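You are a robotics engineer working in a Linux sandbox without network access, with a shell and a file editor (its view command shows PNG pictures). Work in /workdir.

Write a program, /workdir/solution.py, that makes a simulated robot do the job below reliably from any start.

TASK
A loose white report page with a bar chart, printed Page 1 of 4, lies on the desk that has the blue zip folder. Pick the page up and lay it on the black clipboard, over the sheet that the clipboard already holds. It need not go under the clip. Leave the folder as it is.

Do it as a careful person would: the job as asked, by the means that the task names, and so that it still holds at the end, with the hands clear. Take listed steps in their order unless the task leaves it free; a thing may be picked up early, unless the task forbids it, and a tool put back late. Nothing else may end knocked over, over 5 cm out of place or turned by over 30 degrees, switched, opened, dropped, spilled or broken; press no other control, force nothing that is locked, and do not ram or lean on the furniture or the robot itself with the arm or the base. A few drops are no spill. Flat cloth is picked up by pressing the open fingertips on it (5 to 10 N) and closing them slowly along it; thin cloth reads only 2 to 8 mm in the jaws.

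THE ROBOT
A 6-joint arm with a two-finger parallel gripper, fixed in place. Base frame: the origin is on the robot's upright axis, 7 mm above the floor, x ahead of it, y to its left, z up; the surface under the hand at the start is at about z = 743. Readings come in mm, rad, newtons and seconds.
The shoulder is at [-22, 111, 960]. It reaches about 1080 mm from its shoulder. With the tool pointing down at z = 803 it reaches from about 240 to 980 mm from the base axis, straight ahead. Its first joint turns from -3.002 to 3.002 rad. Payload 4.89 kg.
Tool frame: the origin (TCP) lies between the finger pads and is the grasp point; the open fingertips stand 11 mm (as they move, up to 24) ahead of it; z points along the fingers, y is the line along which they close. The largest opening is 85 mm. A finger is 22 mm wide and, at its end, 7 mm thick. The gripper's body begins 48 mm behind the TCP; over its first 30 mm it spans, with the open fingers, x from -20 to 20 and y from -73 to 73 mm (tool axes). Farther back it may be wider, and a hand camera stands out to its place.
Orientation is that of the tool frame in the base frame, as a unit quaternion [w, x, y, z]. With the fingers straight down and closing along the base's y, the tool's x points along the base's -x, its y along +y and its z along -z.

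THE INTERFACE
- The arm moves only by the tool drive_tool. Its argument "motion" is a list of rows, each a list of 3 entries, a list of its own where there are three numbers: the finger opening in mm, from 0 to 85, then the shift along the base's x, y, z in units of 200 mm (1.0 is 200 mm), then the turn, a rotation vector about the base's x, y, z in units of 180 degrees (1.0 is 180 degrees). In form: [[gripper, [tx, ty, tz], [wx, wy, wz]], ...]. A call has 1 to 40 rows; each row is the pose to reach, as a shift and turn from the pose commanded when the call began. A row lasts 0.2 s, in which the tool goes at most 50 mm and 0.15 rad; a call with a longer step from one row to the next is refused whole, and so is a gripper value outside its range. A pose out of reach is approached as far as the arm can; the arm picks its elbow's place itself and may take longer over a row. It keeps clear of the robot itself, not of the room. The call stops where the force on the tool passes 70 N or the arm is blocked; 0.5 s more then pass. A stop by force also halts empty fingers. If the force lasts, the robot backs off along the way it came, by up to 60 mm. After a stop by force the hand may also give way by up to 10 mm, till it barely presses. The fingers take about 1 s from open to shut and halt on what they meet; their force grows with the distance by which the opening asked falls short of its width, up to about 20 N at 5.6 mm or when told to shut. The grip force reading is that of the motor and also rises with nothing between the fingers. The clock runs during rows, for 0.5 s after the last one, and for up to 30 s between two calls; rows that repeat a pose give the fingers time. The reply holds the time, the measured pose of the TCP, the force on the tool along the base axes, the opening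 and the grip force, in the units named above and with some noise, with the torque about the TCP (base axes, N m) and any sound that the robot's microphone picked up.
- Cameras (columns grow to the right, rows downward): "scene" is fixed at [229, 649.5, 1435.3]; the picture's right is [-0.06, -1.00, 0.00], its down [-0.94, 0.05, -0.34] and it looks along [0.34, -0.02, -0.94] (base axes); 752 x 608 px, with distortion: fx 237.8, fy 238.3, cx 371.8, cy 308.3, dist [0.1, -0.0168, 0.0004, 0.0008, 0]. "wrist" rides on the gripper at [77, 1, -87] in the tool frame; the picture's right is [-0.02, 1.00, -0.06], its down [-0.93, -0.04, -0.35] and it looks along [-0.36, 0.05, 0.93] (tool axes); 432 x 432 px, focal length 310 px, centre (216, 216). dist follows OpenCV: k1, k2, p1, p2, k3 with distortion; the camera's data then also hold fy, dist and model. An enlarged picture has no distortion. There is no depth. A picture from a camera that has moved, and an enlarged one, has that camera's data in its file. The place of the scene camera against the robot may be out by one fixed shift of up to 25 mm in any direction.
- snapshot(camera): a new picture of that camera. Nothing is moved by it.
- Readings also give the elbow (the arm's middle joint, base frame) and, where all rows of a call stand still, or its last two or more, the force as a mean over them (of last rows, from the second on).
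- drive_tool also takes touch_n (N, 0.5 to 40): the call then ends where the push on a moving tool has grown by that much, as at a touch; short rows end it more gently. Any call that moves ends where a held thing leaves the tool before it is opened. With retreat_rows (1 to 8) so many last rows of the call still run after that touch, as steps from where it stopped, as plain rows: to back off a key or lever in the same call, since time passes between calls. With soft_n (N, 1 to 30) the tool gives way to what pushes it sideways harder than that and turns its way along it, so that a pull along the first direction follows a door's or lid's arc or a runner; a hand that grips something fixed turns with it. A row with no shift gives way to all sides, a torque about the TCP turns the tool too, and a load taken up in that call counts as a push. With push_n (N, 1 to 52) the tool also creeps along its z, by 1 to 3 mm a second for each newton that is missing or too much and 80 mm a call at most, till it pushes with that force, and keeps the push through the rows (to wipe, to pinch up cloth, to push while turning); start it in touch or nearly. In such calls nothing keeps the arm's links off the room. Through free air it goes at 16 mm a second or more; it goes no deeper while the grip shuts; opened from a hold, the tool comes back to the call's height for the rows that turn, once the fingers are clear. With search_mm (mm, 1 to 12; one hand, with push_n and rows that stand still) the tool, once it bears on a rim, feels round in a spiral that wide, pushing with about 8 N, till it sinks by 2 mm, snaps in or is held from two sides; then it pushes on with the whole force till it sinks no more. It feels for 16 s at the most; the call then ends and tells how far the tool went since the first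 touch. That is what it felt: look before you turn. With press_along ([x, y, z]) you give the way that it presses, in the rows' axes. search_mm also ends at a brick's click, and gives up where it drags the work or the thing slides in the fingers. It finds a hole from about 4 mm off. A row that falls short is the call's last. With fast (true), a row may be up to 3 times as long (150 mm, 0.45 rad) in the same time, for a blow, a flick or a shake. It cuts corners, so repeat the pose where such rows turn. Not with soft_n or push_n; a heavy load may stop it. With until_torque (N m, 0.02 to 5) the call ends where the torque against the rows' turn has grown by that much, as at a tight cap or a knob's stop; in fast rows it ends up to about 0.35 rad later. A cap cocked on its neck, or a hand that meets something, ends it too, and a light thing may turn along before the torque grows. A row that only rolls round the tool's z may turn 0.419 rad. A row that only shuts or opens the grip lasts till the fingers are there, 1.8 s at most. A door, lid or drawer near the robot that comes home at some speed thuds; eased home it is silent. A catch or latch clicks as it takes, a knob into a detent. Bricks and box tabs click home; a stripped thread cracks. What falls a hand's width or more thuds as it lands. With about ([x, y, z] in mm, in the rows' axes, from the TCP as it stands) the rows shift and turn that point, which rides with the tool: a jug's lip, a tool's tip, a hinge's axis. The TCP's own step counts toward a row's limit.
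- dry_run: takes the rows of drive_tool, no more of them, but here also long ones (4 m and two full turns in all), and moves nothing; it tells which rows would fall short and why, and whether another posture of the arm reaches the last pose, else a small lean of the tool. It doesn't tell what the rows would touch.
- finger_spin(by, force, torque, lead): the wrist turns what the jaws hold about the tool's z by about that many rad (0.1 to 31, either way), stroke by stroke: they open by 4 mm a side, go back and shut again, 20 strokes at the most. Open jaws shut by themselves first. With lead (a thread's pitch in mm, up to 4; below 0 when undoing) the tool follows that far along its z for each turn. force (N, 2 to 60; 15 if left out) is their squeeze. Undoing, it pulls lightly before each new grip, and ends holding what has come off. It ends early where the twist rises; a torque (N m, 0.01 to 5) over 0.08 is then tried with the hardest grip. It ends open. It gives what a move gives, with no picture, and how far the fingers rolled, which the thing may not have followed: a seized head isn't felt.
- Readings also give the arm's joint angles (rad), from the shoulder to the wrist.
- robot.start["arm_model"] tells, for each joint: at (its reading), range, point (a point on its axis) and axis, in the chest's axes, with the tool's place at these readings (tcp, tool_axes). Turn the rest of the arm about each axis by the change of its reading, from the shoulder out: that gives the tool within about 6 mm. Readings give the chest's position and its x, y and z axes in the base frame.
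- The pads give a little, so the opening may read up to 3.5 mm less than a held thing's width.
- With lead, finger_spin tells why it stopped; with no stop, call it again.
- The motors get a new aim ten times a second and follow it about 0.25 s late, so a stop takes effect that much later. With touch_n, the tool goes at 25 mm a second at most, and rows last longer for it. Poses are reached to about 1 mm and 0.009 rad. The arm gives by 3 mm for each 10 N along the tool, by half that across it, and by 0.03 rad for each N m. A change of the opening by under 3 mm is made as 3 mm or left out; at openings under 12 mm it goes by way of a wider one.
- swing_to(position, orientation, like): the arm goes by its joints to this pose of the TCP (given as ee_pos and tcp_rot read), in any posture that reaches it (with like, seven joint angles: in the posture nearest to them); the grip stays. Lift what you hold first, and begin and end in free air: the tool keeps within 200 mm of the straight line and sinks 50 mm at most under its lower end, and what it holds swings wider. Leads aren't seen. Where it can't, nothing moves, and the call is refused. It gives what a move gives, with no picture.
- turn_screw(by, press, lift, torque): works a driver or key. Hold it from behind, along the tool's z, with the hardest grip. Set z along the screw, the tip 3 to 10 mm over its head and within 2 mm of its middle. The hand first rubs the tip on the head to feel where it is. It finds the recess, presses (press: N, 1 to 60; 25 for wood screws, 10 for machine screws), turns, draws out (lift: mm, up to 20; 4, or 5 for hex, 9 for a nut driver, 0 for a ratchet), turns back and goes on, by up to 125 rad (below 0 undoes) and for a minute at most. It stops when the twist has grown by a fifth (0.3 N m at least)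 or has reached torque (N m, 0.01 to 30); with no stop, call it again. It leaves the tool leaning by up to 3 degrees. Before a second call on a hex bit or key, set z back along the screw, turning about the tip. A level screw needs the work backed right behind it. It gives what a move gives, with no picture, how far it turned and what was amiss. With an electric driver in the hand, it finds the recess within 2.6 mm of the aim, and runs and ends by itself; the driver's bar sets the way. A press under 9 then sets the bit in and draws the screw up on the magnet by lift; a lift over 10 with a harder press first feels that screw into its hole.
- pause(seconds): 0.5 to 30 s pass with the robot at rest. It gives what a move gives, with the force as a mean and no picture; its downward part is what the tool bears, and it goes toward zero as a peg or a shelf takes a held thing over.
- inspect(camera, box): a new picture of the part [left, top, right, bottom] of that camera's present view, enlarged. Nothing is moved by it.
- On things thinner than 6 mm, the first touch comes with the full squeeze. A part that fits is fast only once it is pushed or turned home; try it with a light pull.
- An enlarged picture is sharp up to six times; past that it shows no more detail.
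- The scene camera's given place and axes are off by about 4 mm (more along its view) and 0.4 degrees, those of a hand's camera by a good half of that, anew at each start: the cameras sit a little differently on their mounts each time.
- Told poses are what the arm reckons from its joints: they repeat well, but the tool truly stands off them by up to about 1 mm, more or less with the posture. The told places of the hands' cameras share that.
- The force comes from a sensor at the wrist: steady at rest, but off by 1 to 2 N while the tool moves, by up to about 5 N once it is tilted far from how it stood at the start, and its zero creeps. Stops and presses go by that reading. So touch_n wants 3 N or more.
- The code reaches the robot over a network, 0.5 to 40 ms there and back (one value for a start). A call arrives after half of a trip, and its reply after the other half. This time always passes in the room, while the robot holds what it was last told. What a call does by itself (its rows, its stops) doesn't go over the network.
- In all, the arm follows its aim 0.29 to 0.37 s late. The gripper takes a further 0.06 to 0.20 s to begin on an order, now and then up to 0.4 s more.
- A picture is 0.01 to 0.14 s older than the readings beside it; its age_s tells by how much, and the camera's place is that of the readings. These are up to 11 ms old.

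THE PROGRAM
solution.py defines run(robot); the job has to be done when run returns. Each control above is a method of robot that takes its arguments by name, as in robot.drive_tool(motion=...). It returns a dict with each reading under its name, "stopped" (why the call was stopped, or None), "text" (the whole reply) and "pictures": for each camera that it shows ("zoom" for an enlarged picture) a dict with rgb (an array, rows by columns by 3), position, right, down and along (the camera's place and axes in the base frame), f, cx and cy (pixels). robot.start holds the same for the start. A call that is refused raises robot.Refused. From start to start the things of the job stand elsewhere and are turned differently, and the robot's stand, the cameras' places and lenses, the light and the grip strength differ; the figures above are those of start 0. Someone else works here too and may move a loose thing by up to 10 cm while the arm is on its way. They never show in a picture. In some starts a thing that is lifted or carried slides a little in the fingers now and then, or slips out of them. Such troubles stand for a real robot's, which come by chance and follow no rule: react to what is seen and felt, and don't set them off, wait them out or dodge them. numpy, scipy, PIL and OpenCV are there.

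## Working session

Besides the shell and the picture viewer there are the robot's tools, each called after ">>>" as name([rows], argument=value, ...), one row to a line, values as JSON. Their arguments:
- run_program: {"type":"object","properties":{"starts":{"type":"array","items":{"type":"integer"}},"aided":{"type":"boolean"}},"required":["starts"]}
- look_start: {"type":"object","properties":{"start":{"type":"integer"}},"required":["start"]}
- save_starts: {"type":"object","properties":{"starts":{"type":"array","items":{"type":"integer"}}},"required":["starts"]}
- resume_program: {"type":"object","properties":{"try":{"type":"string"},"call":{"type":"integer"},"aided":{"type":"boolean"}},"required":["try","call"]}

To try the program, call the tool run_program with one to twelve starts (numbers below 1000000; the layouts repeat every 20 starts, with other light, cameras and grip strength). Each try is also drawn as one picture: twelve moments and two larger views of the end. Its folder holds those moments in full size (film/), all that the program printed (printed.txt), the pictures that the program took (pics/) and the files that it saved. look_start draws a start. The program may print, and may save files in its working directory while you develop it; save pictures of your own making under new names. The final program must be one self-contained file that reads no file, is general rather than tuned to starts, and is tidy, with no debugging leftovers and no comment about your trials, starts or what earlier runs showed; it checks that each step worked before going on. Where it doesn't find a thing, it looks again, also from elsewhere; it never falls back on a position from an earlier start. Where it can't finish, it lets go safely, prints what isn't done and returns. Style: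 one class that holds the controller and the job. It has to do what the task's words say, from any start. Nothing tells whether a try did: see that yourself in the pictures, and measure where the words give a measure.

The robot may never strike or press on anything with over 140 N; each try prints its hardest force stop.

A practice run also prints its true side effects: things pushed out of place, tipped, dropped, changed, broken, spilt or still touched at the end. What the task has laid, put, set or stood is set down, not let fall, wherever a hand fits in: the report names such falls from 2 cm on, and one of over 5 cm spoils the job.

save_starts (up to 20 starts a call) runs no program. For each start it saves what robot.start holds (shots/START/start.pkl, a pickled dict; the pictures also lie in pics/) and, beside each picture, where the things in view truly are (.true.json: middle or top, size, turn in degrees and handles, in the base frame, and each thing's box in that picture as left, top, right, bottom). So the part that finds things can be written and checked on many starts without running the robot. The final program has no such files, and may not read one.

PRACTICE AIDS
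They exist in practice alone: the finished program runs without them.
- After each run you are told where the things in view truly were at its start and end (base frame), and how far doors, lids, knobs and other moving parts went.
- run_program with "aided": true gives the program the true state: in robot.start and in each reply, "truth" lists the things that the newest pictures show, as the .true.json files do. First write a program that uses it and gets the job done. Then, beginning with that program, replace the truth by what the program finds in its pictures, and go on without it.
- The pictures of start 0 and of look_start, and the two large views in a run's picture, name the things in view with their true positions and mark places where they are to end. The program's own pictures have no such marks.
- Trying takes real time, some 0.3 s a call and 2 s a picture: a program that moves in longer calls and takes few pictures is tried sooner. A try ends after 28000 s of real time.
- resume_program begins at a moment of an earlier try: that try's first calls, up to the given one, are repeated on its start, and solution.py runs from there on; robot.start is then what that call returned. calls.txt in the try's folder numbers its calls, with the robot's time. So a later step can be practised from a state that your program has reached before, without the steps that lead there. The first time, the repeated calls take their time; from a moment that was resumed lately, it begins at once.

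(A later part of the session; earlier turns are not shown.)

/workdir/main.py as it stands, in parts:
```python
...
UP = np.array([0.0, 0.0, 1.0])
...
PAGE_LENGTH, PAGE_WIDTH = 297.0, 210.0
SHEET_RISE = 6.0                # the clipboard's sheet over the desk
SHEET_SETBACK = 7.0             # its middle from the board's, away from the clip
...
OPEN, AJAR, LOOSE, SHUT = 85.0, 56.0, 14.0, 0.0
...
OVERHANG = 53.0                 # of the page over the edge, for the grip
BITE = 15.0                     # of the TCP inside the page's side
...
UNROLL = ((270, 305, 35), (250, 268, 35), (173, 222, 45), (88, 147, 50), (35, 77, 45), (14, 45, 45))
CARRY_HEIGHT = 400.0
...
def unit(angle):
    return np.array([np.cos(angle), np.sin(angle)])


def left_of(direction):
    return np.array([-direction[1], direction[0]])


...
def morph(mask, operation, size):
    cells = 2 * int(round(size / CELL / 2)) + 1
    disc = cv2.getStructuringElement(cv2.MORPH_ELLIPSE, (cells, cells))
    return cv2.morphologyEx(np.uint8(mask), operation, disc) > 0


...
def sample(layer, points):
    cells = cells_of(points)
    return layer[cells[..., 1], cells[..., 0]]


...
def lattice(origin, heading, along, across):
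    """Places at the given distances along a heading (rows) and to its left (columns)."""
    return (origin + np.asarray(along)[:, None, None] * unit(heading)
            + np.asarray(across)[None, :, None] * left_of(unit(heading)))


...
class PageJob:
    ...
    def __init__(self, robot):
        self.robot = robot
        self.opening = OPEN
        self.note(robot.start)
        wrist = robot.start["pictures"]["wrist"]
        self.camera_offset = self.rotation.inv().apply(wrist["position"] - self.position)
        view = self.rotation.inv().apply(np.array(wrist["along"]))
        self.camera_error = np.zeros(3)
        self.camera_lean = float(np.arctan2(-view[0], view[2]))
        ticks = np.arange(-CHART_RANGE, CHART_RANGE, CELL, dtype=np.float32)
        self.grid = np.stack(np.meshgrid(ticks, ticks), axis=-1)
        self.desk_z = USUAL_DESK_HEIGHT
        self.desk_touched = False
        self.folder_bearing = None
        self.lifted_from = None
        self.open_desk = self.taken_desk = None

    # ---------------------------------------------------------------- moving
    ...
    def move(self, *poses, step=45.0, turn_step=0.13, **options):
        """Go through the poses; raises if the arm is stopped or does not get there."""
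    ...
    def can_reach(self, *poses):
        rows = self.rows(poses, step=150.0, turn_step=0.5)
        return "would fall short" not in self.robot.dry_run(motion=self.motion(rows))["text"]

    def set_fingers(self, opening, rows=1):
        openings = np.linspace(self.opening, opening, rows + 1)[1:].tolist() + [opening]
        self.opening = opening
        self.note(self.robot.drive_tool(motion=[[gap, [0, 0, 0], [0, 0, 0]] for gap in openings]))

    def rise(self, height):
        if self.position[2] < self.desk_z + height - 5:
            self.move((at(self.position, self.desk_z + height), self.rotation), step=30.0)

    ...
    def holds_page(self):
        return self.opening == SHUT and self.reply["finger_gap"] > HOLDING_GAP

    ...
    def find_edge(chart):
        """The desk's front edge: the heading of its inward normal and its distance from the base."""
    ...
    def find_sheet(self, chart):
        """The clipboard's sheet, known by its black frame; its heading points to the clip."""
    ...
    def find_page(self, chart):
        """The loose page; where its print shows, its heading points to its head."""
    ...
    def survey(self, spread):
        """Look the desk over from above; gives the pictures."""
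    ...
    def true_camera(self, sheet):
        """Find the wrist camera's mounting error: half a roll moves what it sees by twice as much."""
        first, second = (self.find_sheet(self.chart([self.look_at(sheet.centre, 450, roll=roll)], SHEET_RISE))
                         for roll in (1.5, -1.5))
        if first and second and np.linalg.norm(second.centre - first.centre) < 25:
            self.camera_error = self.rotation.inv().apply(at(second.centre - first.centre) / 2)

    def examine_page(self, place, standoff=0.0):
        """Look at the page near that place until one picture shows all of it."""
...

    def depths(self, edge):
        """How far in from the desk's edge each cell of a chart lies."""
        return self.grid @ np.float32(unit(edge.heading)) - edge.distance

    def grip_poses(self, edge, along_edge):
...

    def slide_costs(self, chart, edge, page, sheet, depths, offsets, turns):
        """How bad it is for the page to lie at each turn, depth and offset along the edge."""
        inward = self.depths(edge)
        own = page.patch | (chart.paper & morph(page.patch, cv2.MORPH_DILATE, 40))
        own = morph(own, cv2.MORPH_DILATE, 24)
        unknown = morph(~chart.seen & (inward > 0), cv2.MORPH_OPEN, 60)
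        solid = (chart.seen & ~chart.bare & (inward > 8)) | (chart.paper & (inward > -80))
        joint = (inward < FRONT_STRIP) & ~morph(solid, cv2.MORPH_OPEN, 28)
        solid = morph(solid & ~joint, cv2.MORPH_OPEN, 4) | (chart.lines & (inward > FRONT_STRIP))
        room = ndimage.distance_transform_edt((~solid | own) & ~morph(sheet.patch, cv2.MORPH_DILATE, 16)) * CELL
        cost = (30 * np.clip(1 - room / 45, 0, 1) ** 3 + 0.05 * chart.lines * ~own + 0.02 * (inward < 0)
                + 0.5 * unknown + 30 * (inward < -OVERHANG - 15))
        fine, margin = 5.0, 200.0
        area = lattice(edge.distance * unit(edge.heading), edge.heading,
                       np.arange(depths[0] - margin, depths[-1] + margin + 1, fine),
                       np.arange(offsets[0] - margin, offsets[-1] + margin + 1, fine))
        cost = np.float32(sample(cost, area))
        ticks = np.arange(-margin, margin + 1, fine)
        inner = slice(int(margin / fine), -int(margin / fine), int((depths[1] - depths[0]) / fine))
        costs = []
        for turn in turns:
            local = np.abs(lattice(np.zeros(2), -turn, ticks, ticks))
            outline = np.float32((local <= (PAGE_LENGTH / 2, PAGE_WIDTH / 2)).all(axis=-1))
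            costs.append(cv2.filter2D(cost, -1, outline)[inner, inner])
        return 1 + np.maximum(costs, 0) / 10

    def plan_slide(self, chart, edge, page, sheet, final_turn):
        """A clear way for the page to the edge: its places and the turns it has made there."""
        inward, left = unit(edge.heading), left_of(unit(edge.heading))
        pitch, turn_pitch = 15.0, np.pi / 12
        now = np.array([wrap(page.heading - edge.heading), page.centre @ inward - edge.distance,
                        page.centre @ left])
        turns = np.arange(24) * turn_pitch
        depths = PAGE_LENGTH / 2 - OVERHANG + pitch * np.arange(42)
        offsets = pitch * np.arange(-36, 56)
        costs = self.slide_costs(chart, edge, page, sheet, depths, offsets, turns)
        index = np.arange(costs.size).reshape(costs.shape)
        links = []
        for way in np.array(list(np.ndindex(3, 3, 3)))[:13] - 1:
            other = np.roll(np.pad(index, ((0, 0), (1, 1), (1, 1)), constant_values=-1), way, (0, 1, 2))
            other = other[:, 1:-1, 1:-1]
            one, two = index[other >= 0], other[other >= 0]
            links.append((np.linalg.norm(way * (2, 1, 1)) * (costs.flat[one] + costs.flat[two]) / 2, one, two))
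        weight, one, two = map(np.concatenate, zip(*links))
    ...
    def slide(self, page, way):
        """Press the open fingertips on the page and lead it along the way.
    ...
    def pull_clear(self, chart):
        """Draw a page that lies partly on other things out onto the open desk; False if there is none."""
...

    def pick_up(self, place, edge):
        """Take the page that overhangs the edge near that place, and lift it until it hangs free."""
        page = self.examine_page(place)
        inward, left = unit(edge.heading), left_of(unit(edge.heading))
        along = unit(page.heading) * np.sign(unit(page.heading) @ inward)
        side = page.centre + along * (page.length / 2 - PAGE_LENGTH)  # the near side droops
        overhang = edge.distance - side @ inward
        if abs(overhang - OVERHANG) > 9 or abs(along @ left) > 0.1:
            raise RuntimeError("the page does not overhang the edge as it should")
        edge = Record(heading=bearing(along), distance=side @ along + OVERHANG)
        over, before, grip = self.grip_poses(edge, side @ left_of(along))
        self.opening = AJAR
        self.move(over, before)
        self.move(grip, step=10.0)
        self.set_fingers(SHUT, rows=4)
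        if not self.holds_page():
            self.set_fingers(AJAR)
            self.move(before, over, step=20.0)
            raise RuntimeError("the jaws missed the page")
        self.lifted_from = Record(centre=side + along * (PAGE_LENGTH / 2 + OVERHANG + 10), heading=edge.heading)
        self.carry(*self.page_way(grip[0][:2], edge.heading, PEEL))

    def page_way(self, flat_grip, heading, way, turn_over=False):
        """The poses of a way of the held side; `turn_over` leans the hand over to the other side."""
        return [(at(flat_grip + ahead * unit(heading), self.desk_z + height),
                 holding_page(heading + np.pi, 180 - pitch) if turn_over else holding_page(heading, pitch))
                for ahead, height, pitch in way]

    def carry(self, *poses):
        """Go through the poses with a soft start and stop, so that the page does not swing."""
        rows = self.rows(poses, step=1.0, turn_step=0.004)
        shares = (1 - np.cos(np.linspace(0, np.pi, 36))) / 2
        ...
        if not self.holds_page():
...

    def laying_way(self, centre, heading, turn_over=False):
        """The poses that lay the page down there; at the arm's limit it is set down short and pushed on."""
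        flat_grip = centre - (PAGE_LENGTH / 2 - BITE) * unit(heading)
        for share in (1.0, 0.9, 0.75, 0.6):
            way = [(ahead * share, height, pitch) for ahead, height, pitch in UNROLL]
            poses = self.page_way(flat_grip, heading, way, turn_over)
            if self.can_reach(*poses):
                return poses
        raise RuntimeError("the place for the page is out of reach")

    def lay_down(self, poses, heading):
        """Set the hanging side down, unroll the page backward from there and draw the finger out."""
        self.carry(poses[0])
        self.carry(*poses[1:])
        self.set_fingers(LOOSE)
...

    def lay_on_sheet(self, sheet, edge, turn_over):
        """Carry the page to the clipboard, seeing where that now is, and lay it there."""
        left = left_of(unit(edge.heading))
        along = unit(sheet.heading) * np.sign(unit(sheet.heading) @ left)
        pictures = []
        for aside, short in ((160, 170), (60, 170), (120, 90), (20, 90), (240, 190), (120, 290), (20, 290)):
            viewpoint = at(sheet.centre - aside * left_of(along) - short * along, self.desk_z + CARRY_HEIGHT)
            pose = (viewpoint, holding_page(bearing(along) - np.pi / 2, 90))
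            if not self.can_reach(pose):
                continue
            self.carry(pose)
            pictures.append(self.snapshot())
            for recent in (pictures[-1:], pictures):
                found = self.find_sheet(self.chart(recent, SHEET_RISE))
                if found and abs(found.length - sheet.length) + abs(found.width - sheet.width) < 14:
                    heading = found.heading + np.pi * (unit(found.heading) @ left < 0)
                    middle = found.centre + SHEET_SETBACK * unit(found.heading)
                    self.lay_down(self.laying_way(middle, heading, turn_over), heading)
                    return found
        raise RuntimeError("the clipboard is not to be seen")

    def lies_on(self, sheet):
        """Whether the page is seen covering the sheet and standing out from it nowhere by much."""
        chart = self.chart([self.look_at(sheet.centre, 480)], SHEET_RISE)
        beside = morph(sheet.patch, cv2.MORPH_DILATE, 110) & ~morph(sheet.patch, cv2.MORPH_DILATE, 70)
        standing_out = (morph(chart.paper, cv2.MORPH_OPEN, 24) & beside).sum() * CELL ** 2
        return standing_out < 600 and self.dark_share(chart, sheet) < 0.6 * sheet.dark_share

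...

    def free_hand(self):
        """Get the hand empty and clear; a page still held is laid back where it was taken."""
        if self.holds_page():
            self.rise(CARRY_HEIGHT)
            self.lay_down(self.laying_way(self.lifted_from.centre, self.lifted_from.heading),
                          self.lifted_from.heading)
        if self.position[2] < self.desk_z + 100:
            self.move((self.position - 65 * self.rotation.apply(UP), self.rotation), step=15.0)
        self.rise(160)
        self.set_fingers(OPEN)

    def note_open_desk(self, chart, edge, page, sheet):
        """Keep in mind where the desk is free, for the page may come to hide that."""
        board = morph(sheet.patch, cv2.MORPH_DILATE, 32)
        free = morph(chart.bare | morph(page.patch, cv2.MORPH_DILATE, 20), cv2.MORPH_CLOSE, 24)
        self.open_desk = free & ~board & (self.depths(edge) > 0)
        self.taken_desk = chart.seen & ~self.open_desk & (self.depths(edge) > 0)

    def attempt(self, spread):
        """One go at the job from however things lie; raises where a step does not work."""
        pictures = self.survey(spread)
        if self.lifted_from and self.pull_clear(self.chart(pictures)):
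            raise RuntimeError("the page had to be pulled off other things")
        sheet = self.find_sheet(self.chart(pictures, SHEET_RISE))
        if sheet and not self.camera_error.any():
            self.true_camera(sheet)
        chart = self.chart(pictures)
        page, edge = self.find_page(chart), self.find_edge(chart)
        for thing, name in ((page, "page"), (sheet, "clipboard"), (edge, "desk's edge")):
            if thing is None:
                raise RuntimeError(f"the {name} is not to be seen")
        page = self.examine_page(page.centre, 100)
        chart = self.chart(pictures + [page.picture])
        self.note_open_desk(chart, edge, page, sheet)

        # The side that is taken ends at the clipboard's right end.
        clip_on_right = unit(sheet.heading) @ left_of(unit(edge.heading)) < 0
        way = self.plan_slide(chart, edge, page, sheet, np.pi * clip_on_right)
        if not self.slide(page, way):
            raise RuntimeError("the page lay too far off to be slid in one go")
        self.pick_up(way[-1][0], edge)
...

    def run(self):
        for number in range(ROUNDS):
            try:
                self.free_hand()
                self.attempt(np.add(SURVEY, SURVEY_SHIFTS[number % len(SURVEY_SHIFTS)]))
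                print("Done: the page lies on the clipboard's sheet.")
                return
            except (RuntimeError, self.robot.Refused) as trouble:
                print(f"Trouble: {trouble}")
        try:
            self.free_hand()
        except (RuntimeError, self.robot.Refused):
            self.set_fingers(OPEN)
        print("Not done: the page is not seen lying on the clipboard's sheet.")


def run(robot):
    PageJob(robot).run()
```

```bash
cd /workdir && cat dev.py fault.py mk.py lint.py rep.py sh.py
```

```text
import traceback, json, time
class Spy:
    def __init__(s, robot):
        s.r = robot; s.start = robot.start; s.Refused = robot.Refused; s.n = 0; s.f = open('log.txt', 'w'); s.T = {}
        s.see(robot.start); s.log('EE0', np.array(robot.start['ee_pos']).tolist())
    def log(s, *a):
        print(*a, file=s.f, flush=True)
    def see(s, r):
        for t in r.get('truth') or []:
            n = t['name']
            if n in ('report page', 'clipboard') or 'folder' in n:
                v = (np.round(t.get('centre', t.get('top'))).tolist(), round(t.get('yaw', 0)))
                if s.T.get(n) != v:
                    s.T[n] = v; s.log('   TRUTH', n, v, np.round(t['own_corners']).tolist() if 'own_corners' in t else '')
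    def __getattr__(s, name):
        def call(**k):
            s.n += 1
            r = getattr(s.r, name)(**k)
            who = '>'.join(f.name for f in traceback.extract_stack()[:-1] if hasattr(PageJob, f.name) and f.name not in ('run',))
            if name == 'dry_run':
                s.log(s.n, who, 'dry', 'would fall short' not in r['text'])
            elif name in ('snapshot', 'inspect'):
                s.log(s.n, who, name, k.get('camera'))
            else:
                s.log(s.n, who, name, len(k.get('motion', [])), 't', round(r['time'], 1), np.round(r['ee_pos']).tolist(), 'F', np.round(r['contact_force'], 1).tolist(), 'gap', r['finger_gap'], r['stopped'] or '')
            s.see(r)
            return r
        return call

def spy_on(name):
    f = getattr(PageJob, name)
    static = isinstance(PageJob.__dict__[name], staticmethod)
    def g(self, *a, **k):
        try:
            r = f(*a, **k) if static else f(self, *a, **k)
        except Exception as e:
            self.robot.log('  !!', name, repr(e)); raise
        if isinstance(r, Record):
            self.robot.log('  ->', name, {k: (round(float(np.degrees(v)), 1) if k == 'heading' else np.round(np.array(v, float), 1).tolist()) for k, v in vars(r).items() if k != 'picture' and np.size(v) < 5})
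        elif name == 'plan_slide':
            self.robot.log('  ->', name, len(r), [(p.round().tolist(), round(np.degrees(t))) for p, t in r[::-5][::-1]])
        else:
            self.robot.log('  ->', name, r)
        return r
    setattr(PageJob, name, g)
for _n in ('find_page', 'find_edge', 'find_sheet', 'plan_slide', 'is_unmoved', 'lies_on', 'attempt', 'pull_clear'):
    spy_on(_n)

def run(robot):
    spy = Spy(robot)
    try:
        PageJob(spy).run()
    except Exception:
        spy.log(traceback.format_exc()); print(traceback.format_exc()[-300:])
    spy.snapshot(camera='scene')


# fault injection: chosen by the clipboard's place (layout)
FAULTS = %s
def shove(J, name, d):
    keep = (J.position.copy(), J.rotation); op = J.opening
    c = np.array(J.robot.T[name][0][:2]); R = pointing_down(bearing(c))
    if J.position[2] < J.desk_z + 100: J.move((J.position + [0, 0, 150], J.rotation))
    J.opening = OPEN
    J.move((at(c, J.desk_z + 150), R), (at(c, J.desk_z + 35), R)); J.touch_down(35)
    J.move((J.position + at(d[:2]), Rotation.from_rotvec(UP * d[2]) * R), step=12., push_n=6.)
    J.rise(150); J.opening = op
    J.move((keep[0] + [0, 0, 150 * (keep[0][2] < J.desk_z + 100)], keep[1]), keep)
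_move = PageJob.move
def move(J, *poses, **k):
    if not hasattr(J, 'fault'):
        J.robot.snapshot(camera='scene')
        c = np.array(J.robot.T['clipboard'][0][:2]); J.count = {}
        J.fault = min(FAULTS, key=lambda f: np.linalg.norm(c - f[0]))[1:]
    who = '>'.join(f.name for f in traceback.extract_stack()[:-1] if hasattr(PageJob, f.name) and f.name not in ('run',))
    if J.fault and who.endswith(J.fault[0]):
        J.count[who] = J.count.get(who, 0) + 1
        if J.count[who] == J.fault[1]:
            f = J.fault; J.fault = None; print('FAULT', f); J.robot.log('FAULT', f)
            if f[2] == 'drop':
                _move(J, *poses[:int(len(poses) * f[3])], **k)
                J.set_fingers(14.); J.set_fingers(SHUT)
                raise RuntimeError('injected drop')
            shove(J, f[2], f[3])
    return _move(J, *poses, **k)
PageJob.move = move
import sys,ast
from tools import truth
F=[(truth(s%20)['clipboard']['centre'][:2],)+f for s,f in ast.literal_eval(sys.argv[1]).items()]
open('solution.py','w').write(open('main.py').read()+open('dev.py').read()+open('fault.py').read()%repr(F))
import symtable,builtins,re,importlib
src=open('main.py').read(); m=importlib.import_module('main')
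def walk(t):
    for s in t.get_symbols():
        if s.is_global() and s.is_referenced() and not hasattr(m,s.get_name()) and not hasattr(builtins,s.get_name()): print('undefined',t.get_name(),s.get_name())
    for c in t.get_children(): walk(c)
walk(symtable.symtable(src,'main.py','exec'))
for a in set(re.findall(r'self\.(\w+)',src)):
    if not hasattr(m.PageJob,a) and not re.search(r'self\.%s\b[^\n(]* = '%a,src): print('attr',a)
for n in list(vars(m))+list(vars(m.PageJob)):
    if not n.startswith('__') and len(re.findall(r'\b%s\b'%n,src))<2: print('unused',n)
print('lines',src.count('\n'),'longest',max(map(len,src.split('\n'))))
import sys,glob,re,ast,numpy as np
for r in sorted(glob.glob(f'runs/{sys.argv[1]}_*'),key=lambda r:int(r.split('start')[1])):
    L=open(r+'/log.txt').read().split('\n')
    P=[l for l in L if 'TRUTH report page' in l]; C=[l for l in L if 'TRUTH clipboard' in l]
    gaps=[l.split('gap ')[1].split()[0] for l in L if 'carry>move' in l]
    errs=[l.strip()[14:90] for l in L if '!! attempt' in l]
    out=''
    if P and C:
        oc=np.array(ast.literal_eval(P[-1][P[-1].index('[['):])); c,y=ast.literal_eval(C[-1][C[-1].index('('):]); c0,y0=ast.literal_eval(C[0][C[0].index('('):])
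        h=np.radians(y+90); u=np.array([np.cos(h),np.sin(h)]); v=np.array([-u[1],u[0]]); d=oc.mean(0)[:2]-c[:2]; a=oc[2]+oc[3]-oc[0]-oc[1]
        out='along %.0f across %.0f turn %.1f board moved %.0f'%(d@u,d@v,np.degrees(np.arctan2(a[:2]@v,a[:2]@u)),np.linalg.norm(np.array(c)-c0))
    print(r[9:],out,'gaps',sorted(set(gaps)),'looks',sum('lay_on_sheet>snapshot' in l for l in L),errs,[l.strip()[3:] for l in L if '-> lies_on' in l])
import sys,glob
from tools import *
# sh.py ncols size run:pic,pic ...
n=int(sys.argv[1]); size=int(sys.argv[2]); ims=[]
for a in sys.argv[3:]:
    run,sel=a.split(':')
    for k in sel.split(','):
        fs=sorted(glob.glob(f'runs/{run}/pics/*wrist.png')) if k.startswith('-') else None
        f=fs[int(k)] if fs else glob.glob(f'runs/{run}/pics/{int(k):03d}_*.png')[0]
        im=np.array(Image.open(f).convert('RGB')); im=np.clip(im*min(2.5,230/np.percentile(im,99)),0,255).astype(np.uint8)
        im=cv2.resize(im,(size,int(size*im.shape[0]/im.shape[1])),interpolation=cv2.INTER_AREA)
        cv2.putText(im,run[4:]+' '+f.split('/')[-1][:3],(5,15),0,.5,(255,0,0),1); ims.append(im)
Image.fromarray(grid(ims,n)).save('v/s.png')
```

```bash
cd /workdir && cat e9.py; for d in runs/017_*; do echo $d; cat $d/printed.txt | head -40; done
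```

```text
def run(robot):
    J=PageJob.__new__(PageJob); J.robot=robot; J.note(robot.start); J.opening=SHUT; J.desk_z=748.
    c=np.array([86,652.]); h=np.radians(135)
    print(robot.start['text'][:600])
    fg=c-(PAGE_LENGTH/2-BITE)*unit(h)
    P=J.page_way(fg,h,UNROLL,True)
    for p in P:
        print(robot.dry_run(motion=J.motion(J.rows([P[0],p],150,.5)))['text'][:330])
runs/017_start202
time: 147.8
ee_pos: [325.1, 639.9, 1147.6]
tcp_rot: [-0.276, 0.367, 0.881, 0.117]
contact_force: [-0.6, 0.1, -0.3]
ft_torque: [0.04, -0.14, -0.02]
finger_gap: 1.1
grip_force: 81.7
joint angles: [0.773, 0.349, 0.0, 1.257, 1.604, 0.962, 1.562]
elbow: [159.1, 105.9, 1358.9]
joints allow a turn about the tool's z of: [1.396, -4.538]
chest position: [-0.2, 0.2, 960.0]
chest axes: [[1.0, 0.0, 0.0], [0.0, 1.0, 0.0], [0.0, 0.0, 1.0]]
would fall short: row 3, 4, 5 (row 3: joint 6 at its end (1 is at the shoulder); short by 72.0 mm and 0.349 rad; another posture of the arm reaches the last pose)
would fall short: row 3, 4, 5 (row 3: joint 6 at its end (1 is at the shoulder); short by 72.0 mm and 0.349 rad; another posture of the arm reaches the last pose)
would fall short: row 3, 4, 5 (row 3: joint 6 at its end (1 is at the shoulder); short by 72.0 mm and 0.349 rad; another posture of the arm reaches the last pose)
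would fall short: row 3, 4, 5, 6 (row 3: joint 6 at its end (1 is at the shoulder); short by 72.0 mm and 0.349 rad; another posture of the arm reaches the last pose)
would fall short: row 3, 4, 5, 6, 7 (row 3: joint 6 at its end (1 is at the shoulder); short by 72.0 mm and 0.349 rad; another posture of the arm reaches the last pose)
would fall short: row 3, 4, 5, 6, 7 (row 3: joint 6 at its end (1 is at the shoulder); short by 72.0 mm and 0.349 rad; another posture of the arm reaches the last pose)
```

```bash
cd /workdir && cp main.py main_v1.py && python - <<'EOF'
s=open('main.py').read()
def rep(a,b,n=1):
    global s
    assert s.count(a)==n,(a,s.count(a))
    s=s.replace(a,b)
rep('''        self.lifted_from = None
        self.open_desk = self.taken_desk = None
''','''        self.edge = self.sheet = None
        self.open_desk = self.taken_desk = None
        self.page_was_lifted = False
''')
rep('''        self.lifted_from = Record(centre=side + along * (PAGE_LENGTH / 2 + OVERHANG + 10), heading=edge.heading)
''','''        self.page_was_lifted = True
''')
rep('''    def laying_way(self, centre, heading, turn_over=False):
        """The poses that lay the page down there; at the arm's limit it is set down short and pushed on."""
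        flat_grip = centre - (PAGE_LENGTH / 2 - BITE) * unit(heading)
        for share in (1.0, 0.9, 0.75, 0.6):
            way = [(ahead * share, height, pitch) for ahead, height, pitch in UNROLL]
            poses = self.page_way(flat_grip, heading, way, turn_over)
            if self.can_reach(*poses):
                return poses
        raise RuntimeError("the place for the page is out of reach")

    def lay_down(self, poses, heading):
        """Set the hanging side down, unroll the page backward from there and draw the finger out."""
        self.carry(poses[0])
''','''    def lay_down(self, centre, heading, turn_over=False):
        """Set the hanging side down, unroll the page backward from there and draw the finger out.

        At the arm's limit the side is set down short and pushed on.
        """
        flat_grip = centre - (PAGE_LENGTH / 2 - BITE) * unit(heading)
        for share in (1.0, 0.9, 0.75, 0.6):
            way = [(ahead * share, height, pitch) for ahead, height, pitch in UNROLL]
            poses = self.page_way(flat_grip, heading, way, turn_over)
            if self.can_reach(*poses):
                break
        else:
            raise RuntimeError("the place for the page is out of reach")
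        self.carry(poses[0])
''')
rep('''    def lay_on_sheet(self, sheet, edge, turn_over):
        """Carry the page to the clipboard, seeing where that now is, and lay it there."""
        left = left_of(unit(edge.heading))
''','''    def set_aside(self, turn_over=False):
        """Lay the held page on a free stretch of the desk, if asked with its other face up."""
        heading = self.edge.heading + (-np.pi if turn_over else np.pi) / 2
        front = self.edge.distance * unit(self.edge.heading)
        spots = lattice(front, self.edge.heading, (150, 200), np.arange(-400, 401, 25)).reshape(-1, 2)
        handy = lattice(front, self.edge.heading, [150], [-150])[0]
        outline = lattice(np.zeros(2), heading, np.arange(-200, 171, 10), np.arange(-125, 126, 10))
        free = sample(self.open_desk, spots[:, None, None] + outline).mean(axis=(1, 2))
        self.rise(CARRY_HEIGHT)
        self.lay_down(spots[np.argmax(free - np.linalg.norm(spots - handy, axis=1) / 20000)], heading, turn_over)

    def lay_on_sheet(self):
        """Carry the page to the clipboard, seeing where that now is, and lay it there."""
        sheet, left = self.sheet, left_of(unit(self.edge.heading))
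''')
rep('''                    middle = found.centre + SHEET_SETBACK * unit(found.heading)
                    self.lay_down(self.laying_way(middle, heading, turn_over), heading)
                    return found
''','''                    self.note_sheet(found)
                    self.lay_down(found.centre + SHEET_SETBACK * unit(found.heading), heading)
                    return
''')
rep('''    def lies_on(self, sheet):
        """Whether the page is seen covering the sheet and standing out from it nowhere by much."""
''','''    def page_covers_sheet(self):
        """Whether the page is seen covering the sheet and standing out from it nowhere by much."""
        sheet = self.sheet
''')
i=s.index('    def free_hand(self):')
s=s[:i]+'''    def free_hand(self):
        """Get the hand empty and clear; a page still held is laid on the desk."""
        if self.holds_page():
            self.set_aside()
        if self.position[2] < self.desk_z + 100:
            self.move((self.position - 65 * self.rotation.apply(UP), self.rotation), step=15.0)
        self.rise(160)
        self.set_fingers(OPEN)

    def note_desk(self, chart, edge, page):
        """Keep in mind where the desk ends and where it is free, for the page may come to hide that."""
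        self.edge = edge
        free = morph(chart.bare | morph(page.patch, cv2.MORPH_DILATE, 20), cv2.MORPH_CLOSE, 24)
        self.open_desk = free & (self.depths() > 0)
        self.taken_desk = chart.seen & ~free & (self.depths() > 0)

    def note_sheet(self, sheet):
        self.sheet = sheet
        board = morph(sheet.patch, cv2.MORPH_DILATE, 32)
        self.open_desk &= ~board
        self.taken_desk |= board

    def attempt(self, spread):
        """One go at the job from however things lie; raises where a step does not work."""
        pictures = self.survey(spread)
        sheet = self.find_sheet(self.chart(pictures, SHEET_RISE))
        if self.page_was_lifted:
            self.note_sheet(sheet or self.sheet)
            if self.pull_clear(self.chart(pictures)):
                raise RuntimeError("the page had to be pulled off other things")
        if sheet and not self.camera_error.any():
            self.true_camera(sheet)
        chart = self.chart(pictures)
        page, edge = self.find_page(chart), self.find_edge(chart)
        for thing, name in ((page, "page"), (sheet, "clipboard"), (edge, "desk's edge")):
            if thing is None:
                raise RuntimeError(f"the {name} is not to be seen")
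        page = self.examine_page(page.centre, 100)
        chart = self.chart(pictures + [page.picture])
        self.note_desk(chart, edge, page)
        self.note_sheet(sheet)

        # The side that is taken ends at the clipboard's right end.
        clip_on_right = unit(sheet.heading) @ left_of(unit(edge.heading)) < 0
        way = self.plan_slide(chart, page, np.pi * clip_on_right)
        if not self.slide(page, way):
            raise RuntimeError("the page lay too far off to be slid in one go")
        self.pick_up(way[-1][0])
        if not page.face_up:
            self.set_aside(turn_over=True)
            raise RuntimeError("the page lay face down and had to be turned over first")
        self.lay_on_sheet()
        self.free_hand()
        if not self.page_covers_sheet():
            raise RuntimeError("the page is not seen covering the sheet")

'''+s[s.index('    def run(self):'):]
# edge and sheet as members
rep('''    def depths(self, edge):
        """How far in from the desk's edge each cell of a chart lies."""
        return self.grid @ np.float32(unit(edge.heading)) - edge.distance
''','''    def depths(self):
        """How far in from the desk's edge each cell of a chart lies."""
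        return self.grid @ np.float32(unit(self.edge.heading)) - self.edge.distance
''')
rep('def slide_costs(self, chart, edge, page, sheet, depths, offsets, turns):','def slide_costs(self, chart, page, depths, offsets, turns):')
rep('        inward = self.depths(edge)\n','        edge, sheet, inward = self.edge, self.sheet, self.depths()\n')
rep('''    def plan_slide(self, chart, edge, page, sheet, final_turn):
        """A clear way for the page to the edge: its places and the turns it has made there."""
''','''    def plan_slide(self, chart, page, final_turn):
        """A clear way for the page to the edge: its places and the turns it has made there."""
        edge = self.edge
''')
rep('self.slide_costs(chart, edge, page, sheet, depths','self.slide_costs(chart, page, depths')
rep('''    def pick_up(self, place, edge):
        """Take the page that overhangs the edge near that place, and lift it until it hangs free."""
        page = self.examine_page(place)
''','''    def pick_up(self, place):
        """Take the page that overhangs the edge near that place, and lift it until it hangs free."""
        page, edge = self.examine_page(place), self.edge
''')
open('main.py','w').write(s)
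EOF
sed -i "s/'lies_on'/'page_covers_sheet'/" dev.py; sed -i "s/-> lies_on/-> page_covers/" rep.py; python lint.py
```

```text
lines 773 longest 114
```

```bash
cd /workdir && python - <<'EOF'
s=open('main.py').read()
def rep(a,b,n=1):
    global s
    assert s.count(a)==n,(a,s.count(a))
    s=s.replace(a,b)
rep('''        if self.page_was_lifted:
            self.note_sheet(sheet or self.sheet)
            if self.pull_clear(self.chart(pictures)):
                raise RuntimeError("the page had to be pulled off other things")
''','')
rep('''        page, edge = self.find_page(chart), self.find_edge(chart)
''','''        page, edge = self.find_page(chart), self.find_edge(chart)
        if self.page_was_lifted:
            if page and sheet:
                self.note_sheet(sheet)
            elif self.page_covers_sheet():
                return
            if self.pull_clear(chart):
                raise RuntimeError("the page had to be pulled off other things")
''')
open('main.py','w').write(s)
EOF
python lint.py; python mk.py "{202:('lay_on_sheet>carry',1,'drop',0.5), 203:('lay_down>carry',1,'drop',0.3), 204:('lay_down>carry',2,'drop',0.35), 205:('lay_down>carry',2,'drop',0.85), 201:('lay_on_sheet>carry',1,'drop',0.8), 200:('lay_down>carry',1,'drop',0.95)}"
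```

```text
lines 776 longest 114
```

>>> run_program(starts=[200,201,202,203,204,205], aided=true)

```text
start 200: the program ran to its end; ended at 333 s after 235 calls; force stops 0; side effects: none; picture: runs/018_start200/film.png
truly, at the start (base frame, mm): report page middle [675.0, 594.0, 744.0], its own corners [[494.0, 582.0, 744.0], [627.0, 419.0, 745.0], [857.0, 606.0, 744.0], [724.0, 769.0, 745.0]], 100% lying open; clipboard middle [160.0, 612.0, 752.0], turned -142.0 degrees
truly, at the end (base frame, mm): report page middle [3.0, 815.0, 745.0], its own corners [[21.0, 996.0, 744.0], [-161.0, 893.0, 744.0], [-15.0, 635.0, 754.0], [167.0, 738.0, 749.0]], 100% lying open; clipboard middle [160.0, 612.0, 752.0], turned -142.0 degrees; zip end tab middle [185.0, 844.0, 746.0], turned to 0.0 degrees (shut -80.0, open 80.0)
truly, parts that move: zip end tab turns from -80 (shut) to 80 (open) degrees: 0 at the start, 0 to 0 on the way, 0 at the end; zip tail tape turns from -60 (shut) to 60 (open) degrees: -0 at the start, -0 to -0 on the way, -0 at the end; folder cover turns from 0 (shut) to 180 (open) degrees: -0 at the start, -0 to -0 on the way, -0 at the end; work desk cable flap turns from 0 (shut) to 92 (open) degrees: 92 at the start, 92 to 92 on the way, 92 at the end
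FAULT ('lay_down>carry', 1, 'drop', 0.95)
Trouble: injected drop
Trouble: the page had to be pulled off other things
Trouble: the page had to be pulled off other things
Trouble: the page had to be pulled off other things
Trouble: the page had to be pulled off other things
Trouble: the page had to be pulled off other things
Trouble: the page had to be pulled off other things
Trouble: the page had to be pulled off other things
Not done: the page is not seen lying on the clipboard's sheet.

start 201: the program ran to its end; ended at 211 s after 126 calls; force stops 0; side effects: none; picture: runs/018_start201/film.png
truly, at the start (base frame, mm): report page middle [727.0, 535.0, 751.0], its own corners [[545.0, 537.0, 752.0], [664.0, 364.0, 752.0], [909.0, 532.0, 751.0], [790.0, 705.0, 752.0]], 100% lying open; clipboard middle [225.0, 598.0, 759.0], turned -143.0 degrees; zip end tab middle [259.0, 825.0, 753.0], turned to 0.0 degrees (shut -80.0, open 80.0)
truly, at the end (base frame, mm): report page middle [225.0, 597.0, 758.0], its own corners [[218.0, 779.0, 754.0], [51.0, 651.0, 755.0], [231.0, 416.0, 769.0], [397.0, 544.0, 773.0]], 100% lying open; clipboard middle [225.0, 598.0, 759.0], turned -143.0 degrees; zip tail tape middle [266.0, 811.0, 756.0], turned to -0.0 degrees (shut -60.0, open 60.0); zip end tab middle [259.0, 825.0, 753.0], turned to 0.0 degrees (shut -80.0, open 80.0)
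truly, parts that move: zip end tab turns from -80 (shut) to 80 (open) degrees: 0 at the start, 0 to 0 on the way, 0 at the end; zip tail tape turns from -60 (shut) to 60 (open) degrees: -0 at the start, -0 to -0 on the way, -0 at the end; folder cover turns from 0 (shut) to 180 (open) degrees: -0 at the start, -0 to -0 on the way, -0 at the end; work desk cable flap turns from 0 (shut) to 92 (open) degrees: 82.2 at the start, 82.2 to 82.2 on the way, 82.2 at the end
FAULT ('lay_on_sheet>carry', 1, 'drop', 0.8)
Trouble: injected drop
Trouble: the page had to be pulled off other things
Done: the page lies on the clipboard's sheet.

start 202: the program ran to its end; ended at 248 s after 142 calls; force stops 0; side effects: none; picture: runs/018_start202/film.png
truly, at the start (base frame, mm): report page middle [601.0, 667.0, 749.0], its own corners [[421.0, 640.0, 749.0], [566.0, 489.0, 749.0], [780.0, 695.0, 749.0], [635.0, 846.0, 749.0]], 100% lying open; clipboard middle [86.0, 652.0, 757.0], turned 45.0 degrees
truly, at the end (base frame, mm): report page middle [87.0, 653.0, 755.0], its own corners [[117.0, 474.0, 753.0], [266.0, 622.0, 753.0], [58.0, 831.0, 771.0], [-91.0, 683.0, 771.0]], 100% lying open; clipboard middle [86.0, 652.0, 757.0], turned 45.0 degrees; zip tail tape middle [100.0, 863.0, 754.0], turned to -0.0 degrees (shut -60.0, open 60.0); zip end tab middle [91.0, 876.0, 750.0], turned to 0.0 degrees (shut -80.0, open 80.0)
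truly, parts that move: zip tail tape turns from -60 (shut) to 60 (open) degrees: -0 at the start, -0 to -0 on the way, -0 at the end; zip end tab turns from -80 (shut) to 80 (open) degrees: 0 at the start, 0 to 0 on the way, 0 at the end; folder cover turns from 0 (shut) to 180 (open) degrees: -0 at the start, -0 to -0 on the way, -0 at the end; work desk cable flap turns from 0 (shut) to 92 (open) degrees: 92 at the start, 92 to 92 on the way, 92 at the end
FAULT ('lay_on_sheet>carry', 1, 'drop', 0.5)
Trouble: injected drop
Trouble: the page lay face down and had to be turned over first
Done: the page lies on the clipboard's sheet.

start 203: the program ran to its end; ended at 234 s after 233 calls; force stops 0; side effects: none; picture: runs/018_start203/film.png
truly, at the start (base frame, mm): report page middle [588.0, 593.0, 756.0], its own corners [[406.0, 582.0, 756.0], [538.0, 418.0, 756.0], [769.0, 605.0, 756.0], [637.0, 768.0, 756.0]], 100% lying open; clipboard middle [152.0, 506.0, 764.0], turned 53.0 degrees
truly, at the end (base frame, mm): report page middle [520.0, 473.0, 759.0], its own corners [[368.0, 426.0, 757.0], [546.0, 315.0, 760.0], [604.0, 417.0, 756.0], [432.0, 539.0, 756.0]], 71% lying open; clipboard middle [152.0, 506.0, 764.0], turned 53.0 degrees
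truly, parts that move: folder cover turns from 0 (shut) to 180 (open) degrees: -0 at the start, -0 to -0 on the way, -0 at the end; work desk cable flap turns from 0 (shut) to 92 (open) degrees: 82.3 at the start, 82.3 to 82.3 on the way, 82.3 at the end; zip tail tape turns from -60 (shut) to 60 (open) degrees: 0 at the start, 0 to 0 on the way, 0 at the end; zip end tab turns from -80 (shut) to 80 (open) degrees: 0 at the start, 0 to 0 on the way, -0 at the end
FAULT ('lay_down>carry', 1, 'drop', 0.3)
Trouble: injected drop
Trouble: the page had to be pulled off other things
Trouble: the page is not seen lying flat
Trouble: the page is not seen lying flat
Trouble: the page is not seen lying flat
Trouble: the page is not seen lying flat
Trouble: the page is not seen lying flat
Trouble: the page is not seen lying flat
Not done: the page is not seen lying on the clipboard's sheet.

start 204: the program ran to its end; ended at 332 s after 197 calls; force stops 0; side effects: none; picture: runs/018_start204/film.png
truly, at the start (base frame, mm): report page middle [667.0, 641.0, 756.0], its own corners [[486.0, 618.0, 756.0], [628.0, 463.0, 757.0], [847.0, 664.0, 756.0], [705.0, 819.0, 756.0]], 100% lying open; clipboard middle [207.0, 574.0, 764.0], turned -144.0 degrees; zip tail tape middle [171.0, 850.0, 761.0], turned to -0.0 degrees (shut -60.0, open 60.0); zip end tab middle [162.0, 862.0, 758.0], turned to 0.0 degrees (shut -80.0, open 80.0)
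truly, at the end (base frame, mm): report page middle [206.0, 575.0, 762.0], its own corners [[205.0, 756.0, 760.0], [34.0, 635.0, 760.0], [205.0, 394.0, 778.0], [376.0, 516.0, 778.0]], 100% lying open; clipboard middle [207.0, 574.0, 764.0], turned -144.0 degrees; zip tail tape middle [171.0, 850.0, 761.0], turned to -0.0 degrees (shut -60.0, open 60.0); zip end tab middle [162.0, 862.0, 758.0], turned to 0.0 degrees (shut -80.0, open 80.0)
truly, parts that move: zip tail tape turns from -60 (shut) to 60 (open) degrees: -0 at the start, -0 to -0 on the way, -0 at the end; zip end tab turns from -80 (shut) to 80 (open) degrees: 0 at the start, 0 to 0 on the way, 0 at the end; folder cover turns from 0 (shut) to 180 (open) degrees: -0 at the start, -0 to -0 on the way, -0 at the end; work desk cable flap turns from 0 (shut) to 92 (open) degrees: 92 at the start, 92 to 92 on the way, 92 at the end
FAULT ('lay_down>carry', 2, 'drop', 0.35)
Trouble: injected drop
Trouble: the page had to be pulled off other things
Trouble: the page had to be pulled off other things
Trouble: the page lay face down and had to be turned over first
Done: the page lies on the clipboard's sheet.

start 205: the program ran to its end; ended at 220 s after 111 calls; force stops 0; side effects: none; picture: runs/018_start205/film.png
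truly, at the start (base frame, mm): report page middle [734.0, 574.0, 750.0], its own corners [[552.0, 573.0, 751.0], [674.0, 402.0, 751.0], [916.0, 575.0, 750.0], [793.0, 746.0, 751.0]], 100% lying open; clipboard middle [313.0, 542.0, 758.0], turned -137.0 degrees
truly, at the end (base frame, mm): report page middle [313.0, 543.0, 757.0], its own corners [[291.0, 723.0, 753.0], [136.0, 582.0, 754.0], [335.0, 363.0, 772.0], [490.0, 504.0, 771.0]], 100% lying open; clipboard middle [313.0, 542.0, 758.0], turned -137.0 degrees; zip tail tape middle [267.0, 840.0, 755.0], turned to -0.0 degrees (shut -60.0, open 60.0)
truly, parts that move: zip tail tape turns from -60 (shut) to 60 (open) degrees: -0 at the start, -0 to -0 on the way, -0 at the end; zip end tab turns from -80 (shut) to 80 (open) degrees: 0 at the start, 0 to 0 on the way, 0 at the end; folder cover turns from 0 (shut) to 180 (open) degrees: -0 at the start, -0 to -0 on the way, -0 at the end; work desk cable flap turns from 0 (shut) to 92 (open) degrees: 92 at the start, 92 to 92 on the way, 92 at the end
FAULT ('lay_down>carry', 2, 'drop', 0.85)
Trouble: injected drop
Done: the page lies on the clipboard's sheet.
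```

```bash
cd /workdir && grep -n "pull_clear>\|TRUTH report\|->" runs/018_start200/log.txt | cut -c1-200 | sed -n 14,60p; echo; grep -n "pull_clear>\|TRUTH report\|FAULT" runs/018_start203/log.txt | cut -c1-200 | tail -16
```

```text
60:   TRUTH report page ([536.0, 170.0, 742.0], 0) [[716.0, 195.0, 744.0], [573.0, 348.0, 744.0], [357.0, 146.0, 733.0], [500.0, -7.0, 734.0]]
64:  -> find_page {'centre': [538.0, 172.6], 'heading': 223.1, 'light': 1.1, 'length': 294.6, 'width': 212.1, 'whole': 1.0, 'framed': 0.0, 'face_up': 1.0}
68:   TRUTH report page ([536.0, 170.0, 743.0], 0) [[716.0, 195.0, 744.0], [573.0, 348.0, 744.0], [356.0, 145.0, 738.0], [499.0, -8.0, 738.0]]
70:   TRUTH report page ([612.0, 239.0, 923.0], 0) [[690.0, 165.0, 777.0], [545.0, 317.0, 774.0], [526.0, 305.0, 1069.0], [671.0, 153.0, 1071.0]]
73:   TRUTH report page ([389.0, 581.0, 1013.0], 0) [[456.0, 498.0, 866.0], [323.0, 660.0, 863.0], [326.0, 667.0, 1160.0], [458.0, 504.0, 1163.0]]
75:  -> find_sheet {'centre': [156.0, 617.1], 'heading': 308.4, 'light': 1.2, 'length': 289.0, 'width': 205.0, 'whole': 1.0, 'framed': 1.0, 'dark_share': 0.1}
79:   TRUTH report page ([57.0, 748.0, 932.0], 0) [[134.0, 823.0, 787.0], [-33.0, 697.0, 784.0], [2.0, 644.0, 1062.0], [168.0, 772.0, 1064.0]]
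81:   TRUTH report page ([77.0, 658.0, 747.0], 0) [[96.0, 839.0, 743.0], [-87.0, 736.0, 744.0], [59.0, 478.0, 750.0], [242.0, 581.0, 749.0]]
99:  -> find_sheet None
100:  -> find_page {'centre': [107.7, 638.0], 'heading': 128.2, 'light': 1.2, 'length': 382.9, 'width': 257.1, 'whole': 1.0, 'framed': 0.0, 'face_up': 0.0}
101:  -> find_edge {'heading': 43.1, 'distance': 413.5}
105:  -> page_covers_sheet False
106:75 attempt>pull_clear>move>move drive_tool 9 t 123.7 [12.0, 742.0, 808.0] F [-0.5, -0.7, 0.6] gap 13.5 
107:76 attempt>pull_clear>touch_down drive_tool 23 t 128.0 [12.0, 742.0, 768.0] F [-0.2, -0.8, 1.4] gap 13.5 stopped in row 19: the force on the tool changed by as much as was asked; the commanded pos
108:   TRUTH report page ([77.0, 659.0, 747.0], 0) [[96.0, 839.0, 743.0], [-87.0, 736.0, 744.0], [59.0, 478.0, 750.0], [242.0, 581.0, 748.0]]
109:77 attempt>pull_clear>touch_down drive_tool 5 t 129.7 [12.0, 742.0, 768.0] F [-0.2, -1.6, 4.8] gap 13.5 
110:78 attempt>pull_clear>move>move drive_tool 8 t 132.0 [-6.0, 832.0, 768.0] F [-1.0, -0.8, 4.5] gap 13.5 
111:   TRUTH report page ([61.0, 749.0, 746.0], 0) [[78.0, 930.0, 744.0], [-104.0, 826.0, 744.0], [44.0, 569.0, 750.0], [226.0, 673.0, 748.0]]
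112:79 attempt>pull_clear>free_hand>move>move drive_tool 5 t 133.7 [-6.0, 832.0, 831.0] F [-0.4, 0.3, 1.0] gap 13.5 
113:80 attempt>pull_clear>free_hand>rise>move>move drive_tool 3 t 135.0 [-6.0, 832.0, 903.0] F [-0.1, -0.5, -0.1] gap 13.5 
114:81 attempt>pull_clear>free_hand>set_fingers drive_tool 2 t 136.8 [-6.0, 832.0, 903.0] F [0.0, -0.3, 0.2] gap 85.3 
115:  -> pull_clear True
132:  -> find_sheet None
133:  -> find_page {'centre': [108.5, 680.0], 'heading': 303.6, 'light': 1.2, 'length': 463.0, 'width': 221.0, 'whole': 1.0, 'framed': 0.0, 'face_up': 1.0}
134:  -> find_edge {'heading': 43.0, 'distance': 413.4}
138:  -> page_covers_sheet False
139:100 attempt>pull_clear>move>move drive_tool 9 t 157.8 [38.0, 796.0, 808.0] F [-0.1, -0.6, 0.5] gap 13.5 
140:101 attempt>pull_clear>touch_down drive_tool 23 t 162.1 [38.0, 796.0, 768.0] F [-0.4, 0.0, 0.9] gap 13.5 stopped in row 19: the force on the tool changed by as much as was asked; the commanded pos
141:   TRUTH report page ([61.0, 750.0, 746.0], 0) [[78.0, 931.0, 744.0], [-104.0, 826.0, 744.0], [44.0, 569.0, 750.0], [226.0, 673.0, 748.0]]
142:102 attempt>pull_clear>touch_down drive_tool 5 t 163.8 [38.0, 796.0, 768.0] F [-0.5, -0.8, 4.5] gap 13.5 
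143:103 attempt>pull_clear>move>move drive_tool 5 t 165.5 [-7.0, 831.0, 768.0] F [1.2, -0.7, 5.3] gap 13.5 
144:   TRUTH report page ([15.0, 784.0, 745.0], 0) [[34.0, 965.0, 744.0], [-149.0, 862.0, 744.0], [-3.0, 603.0, 750.0], [179.0, 706.0, 748.0]]
145:104 attempt>pull_clear>free_hand>move>move drive_tool 5 t 167.2 [-8.0, 831.0, 830.0] F [-0.7, -0.3, -0.2] gap 13.5 
146:105 attempt>pull_clear>free_hand>rise>move>move drive_tool 3 t 168.5 [-8.0, 831.0, 903.0] F [0.2, 0.1, 0.3] gap 13.5 
147:106 attempt>pull_clear>free_hand>set_fingers drive_tool 2 t 170.6 [-8.0, 831.0, 903.0] F [0.3, 0.1, 0.3] gap 85.3 
148:  -> pull_clear True
165:  -> find_sheet None
166:  -> find_page {'centre': [78.2, 699.2], 'heading': 306.9, 'light': 1.2, 'length': 514.6, 'width': 232.2, 'whole': 1.0, 'framed': 0.0, 'face_up': 1.0}
167:  -> find_edge {'heading': 43.0, 'distance': 413.1}
171:  -> page_covers_sheet False
172:125 attempt>pull_clear>move>move drive_tool 10 t 190.5 [-6.0, 820.0, 808.0] F [0.0, -0.8, 0.5] gap 13.5 
173:126 attempt>pull_clear>touch_down drive_tool 23 t 194.8 [-6.0, 821.0, 768.0] F [-0.8, -0.5, 0.6] gap 13.5 stopped in row 19: the force on the tool changed by as much as was asked; the commanded po
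174:127 attempt>pull_clear>touch_down drive_tool 5 t 196.5 [-6.0, 821.0, 768.0] F [-0.7, -0.7, 4.2] gap 13.5 
175:   TRUTH report page ([15.0, 785.0, 745.0], 0) [[33.0, 965.0, 744.0], [-150.0, 862.0, 744.0], [-4.0, 604.0, 750.0], [179.0, 707.0, 748.0]]
176:128 attempt>pull_clear>move>move drive_tool 2 t 197.6 [-3.0, 834.0, 768.0] F [-1.0, -0.5, 4.4] gap 13.5 
177:   TRUTH report page ([18.0, 797.0, 745.0], 0) [[36.0, 978.0, 744.0], [-147.0, 875.0, 744.0], [-1.0, 617.0, 751.0], [182.0, 720.0, 748.0]]
178:129 attempt>pull_clear>free_hand>move>move drive_tool 5 t 199.3 [-1.0, 834.0, 831.0] F [0.4, 0.2, -0.5] gap 13.5 

79:FAULT ('lay_down>carry', 1, 'drop', 0.3)
81:   TRUTH report page ([318.0, 547.0, 1009.0], 0) [[245.0, 583.0, 1171.0], [431.0, 490.0, 1140.0], [390.0, 508.0, 847.0], [208.0, 607.0, 878.0]]
83:   TRUTH report page ([265.0, 565.0, 778.0], 0) [[116.0, 528.0, 759.0], [292.0, 413.0, 759.0], [344.0, 504.0, 756.0], [176.0, 630.0, 755.0]]
85:   TRUTH report page ([264.0, 564.0, 778.0], 0) [[116.0, 527.0, 759.0], [291.0, 412.0, 759.0], [344.0, 504.0, 756.0], [176.0, 630.0, 755.0]]
110:78 attempt>pull_clear>move>move drive_tool 8 t 110.9 [290.0, 598.0, 820.0] F [0.5, -0.3, 0.7] gap 14.3 
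111:   TRUTH report page ([264.0, 563.0, 771.0], 0) [[113.0, 521.0, 759.0], [288.0, 407.0, 759.0], [344.0, 504.0, 756.0], [176.0, 630.0, 755.0]]
112:79 attempt>pull_clear>touch_down drive_tool 23 t 115.3 [290.0, 598.0, 780.0] F [0.0, -0.4, 1.9] gap 14.3 stopped in row 19: the force on the tool changed by as much as was asked; the commanded pos
113:   TRUTH report page ([264.0, 561.0, 759.0], 0) [[112.0, 515.0, 761.0], [289.0, 403.0, 763.0], [344.0, 504.0, 756.0], [176.0, 630.0, 755.0]]
114:80 attempt>pull_clear>touch_down drive_tool 5 t 116.9 [290.0, 598.0, 780.0] F [0.9, -0.6, 4.5] gap 14.3 
115:   TRUTH report page ([263.0, 561.0, 759.0], 0) [[111.0, 515.0, 761.0], [288.0, 403.0, 763.0], [344.0, 504.0, 756.0], [176.0, 630.0, 755.0]]
116:81 attempt>pull_clear>move>move drive_tool 21 t 121.7 [546.0, 511.0, 780.0] F [-0.2, 1.0, 4.9] gap 14.3 
117:   TRUTH report page ([520.0, 474.0, 759.0], 0) [[368.0, 426.0, 756.0], [546.0, 316.0, 764.0], [601.0, 418.0, 756.0], [431.0, 541.0, 757.0]]
118:82 attempt>pull_clear>free_hand>move>move drive_tool 5 t 123.4 [546.0, 510.0, 843.0] F [0.3, 0.0, 0.1] gap 14.3 
119:   TRUTH report page ([520.0, 473.0, 759.0], 0) [[368.0, 426.0, 757.0], [546.0, 315.0, 760.0], [604.0, 417.0, 756.0], [432.0, 539.0, 756.0]]
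120:83 attempt>pull_clear>free_hand>rise>move>move drive_tool 3 t 124.6 [546.0, 510.0, 914.0] F [0.1, -0.4, 0.1] gap 14.3 
121:84 attempt>pull_clear>free_hand>set_fingers drive_tool 2 t 126.6 [546.0, 510.0, 914.0] F [0.1, -0.2, -0.2] gap 85.1 
```

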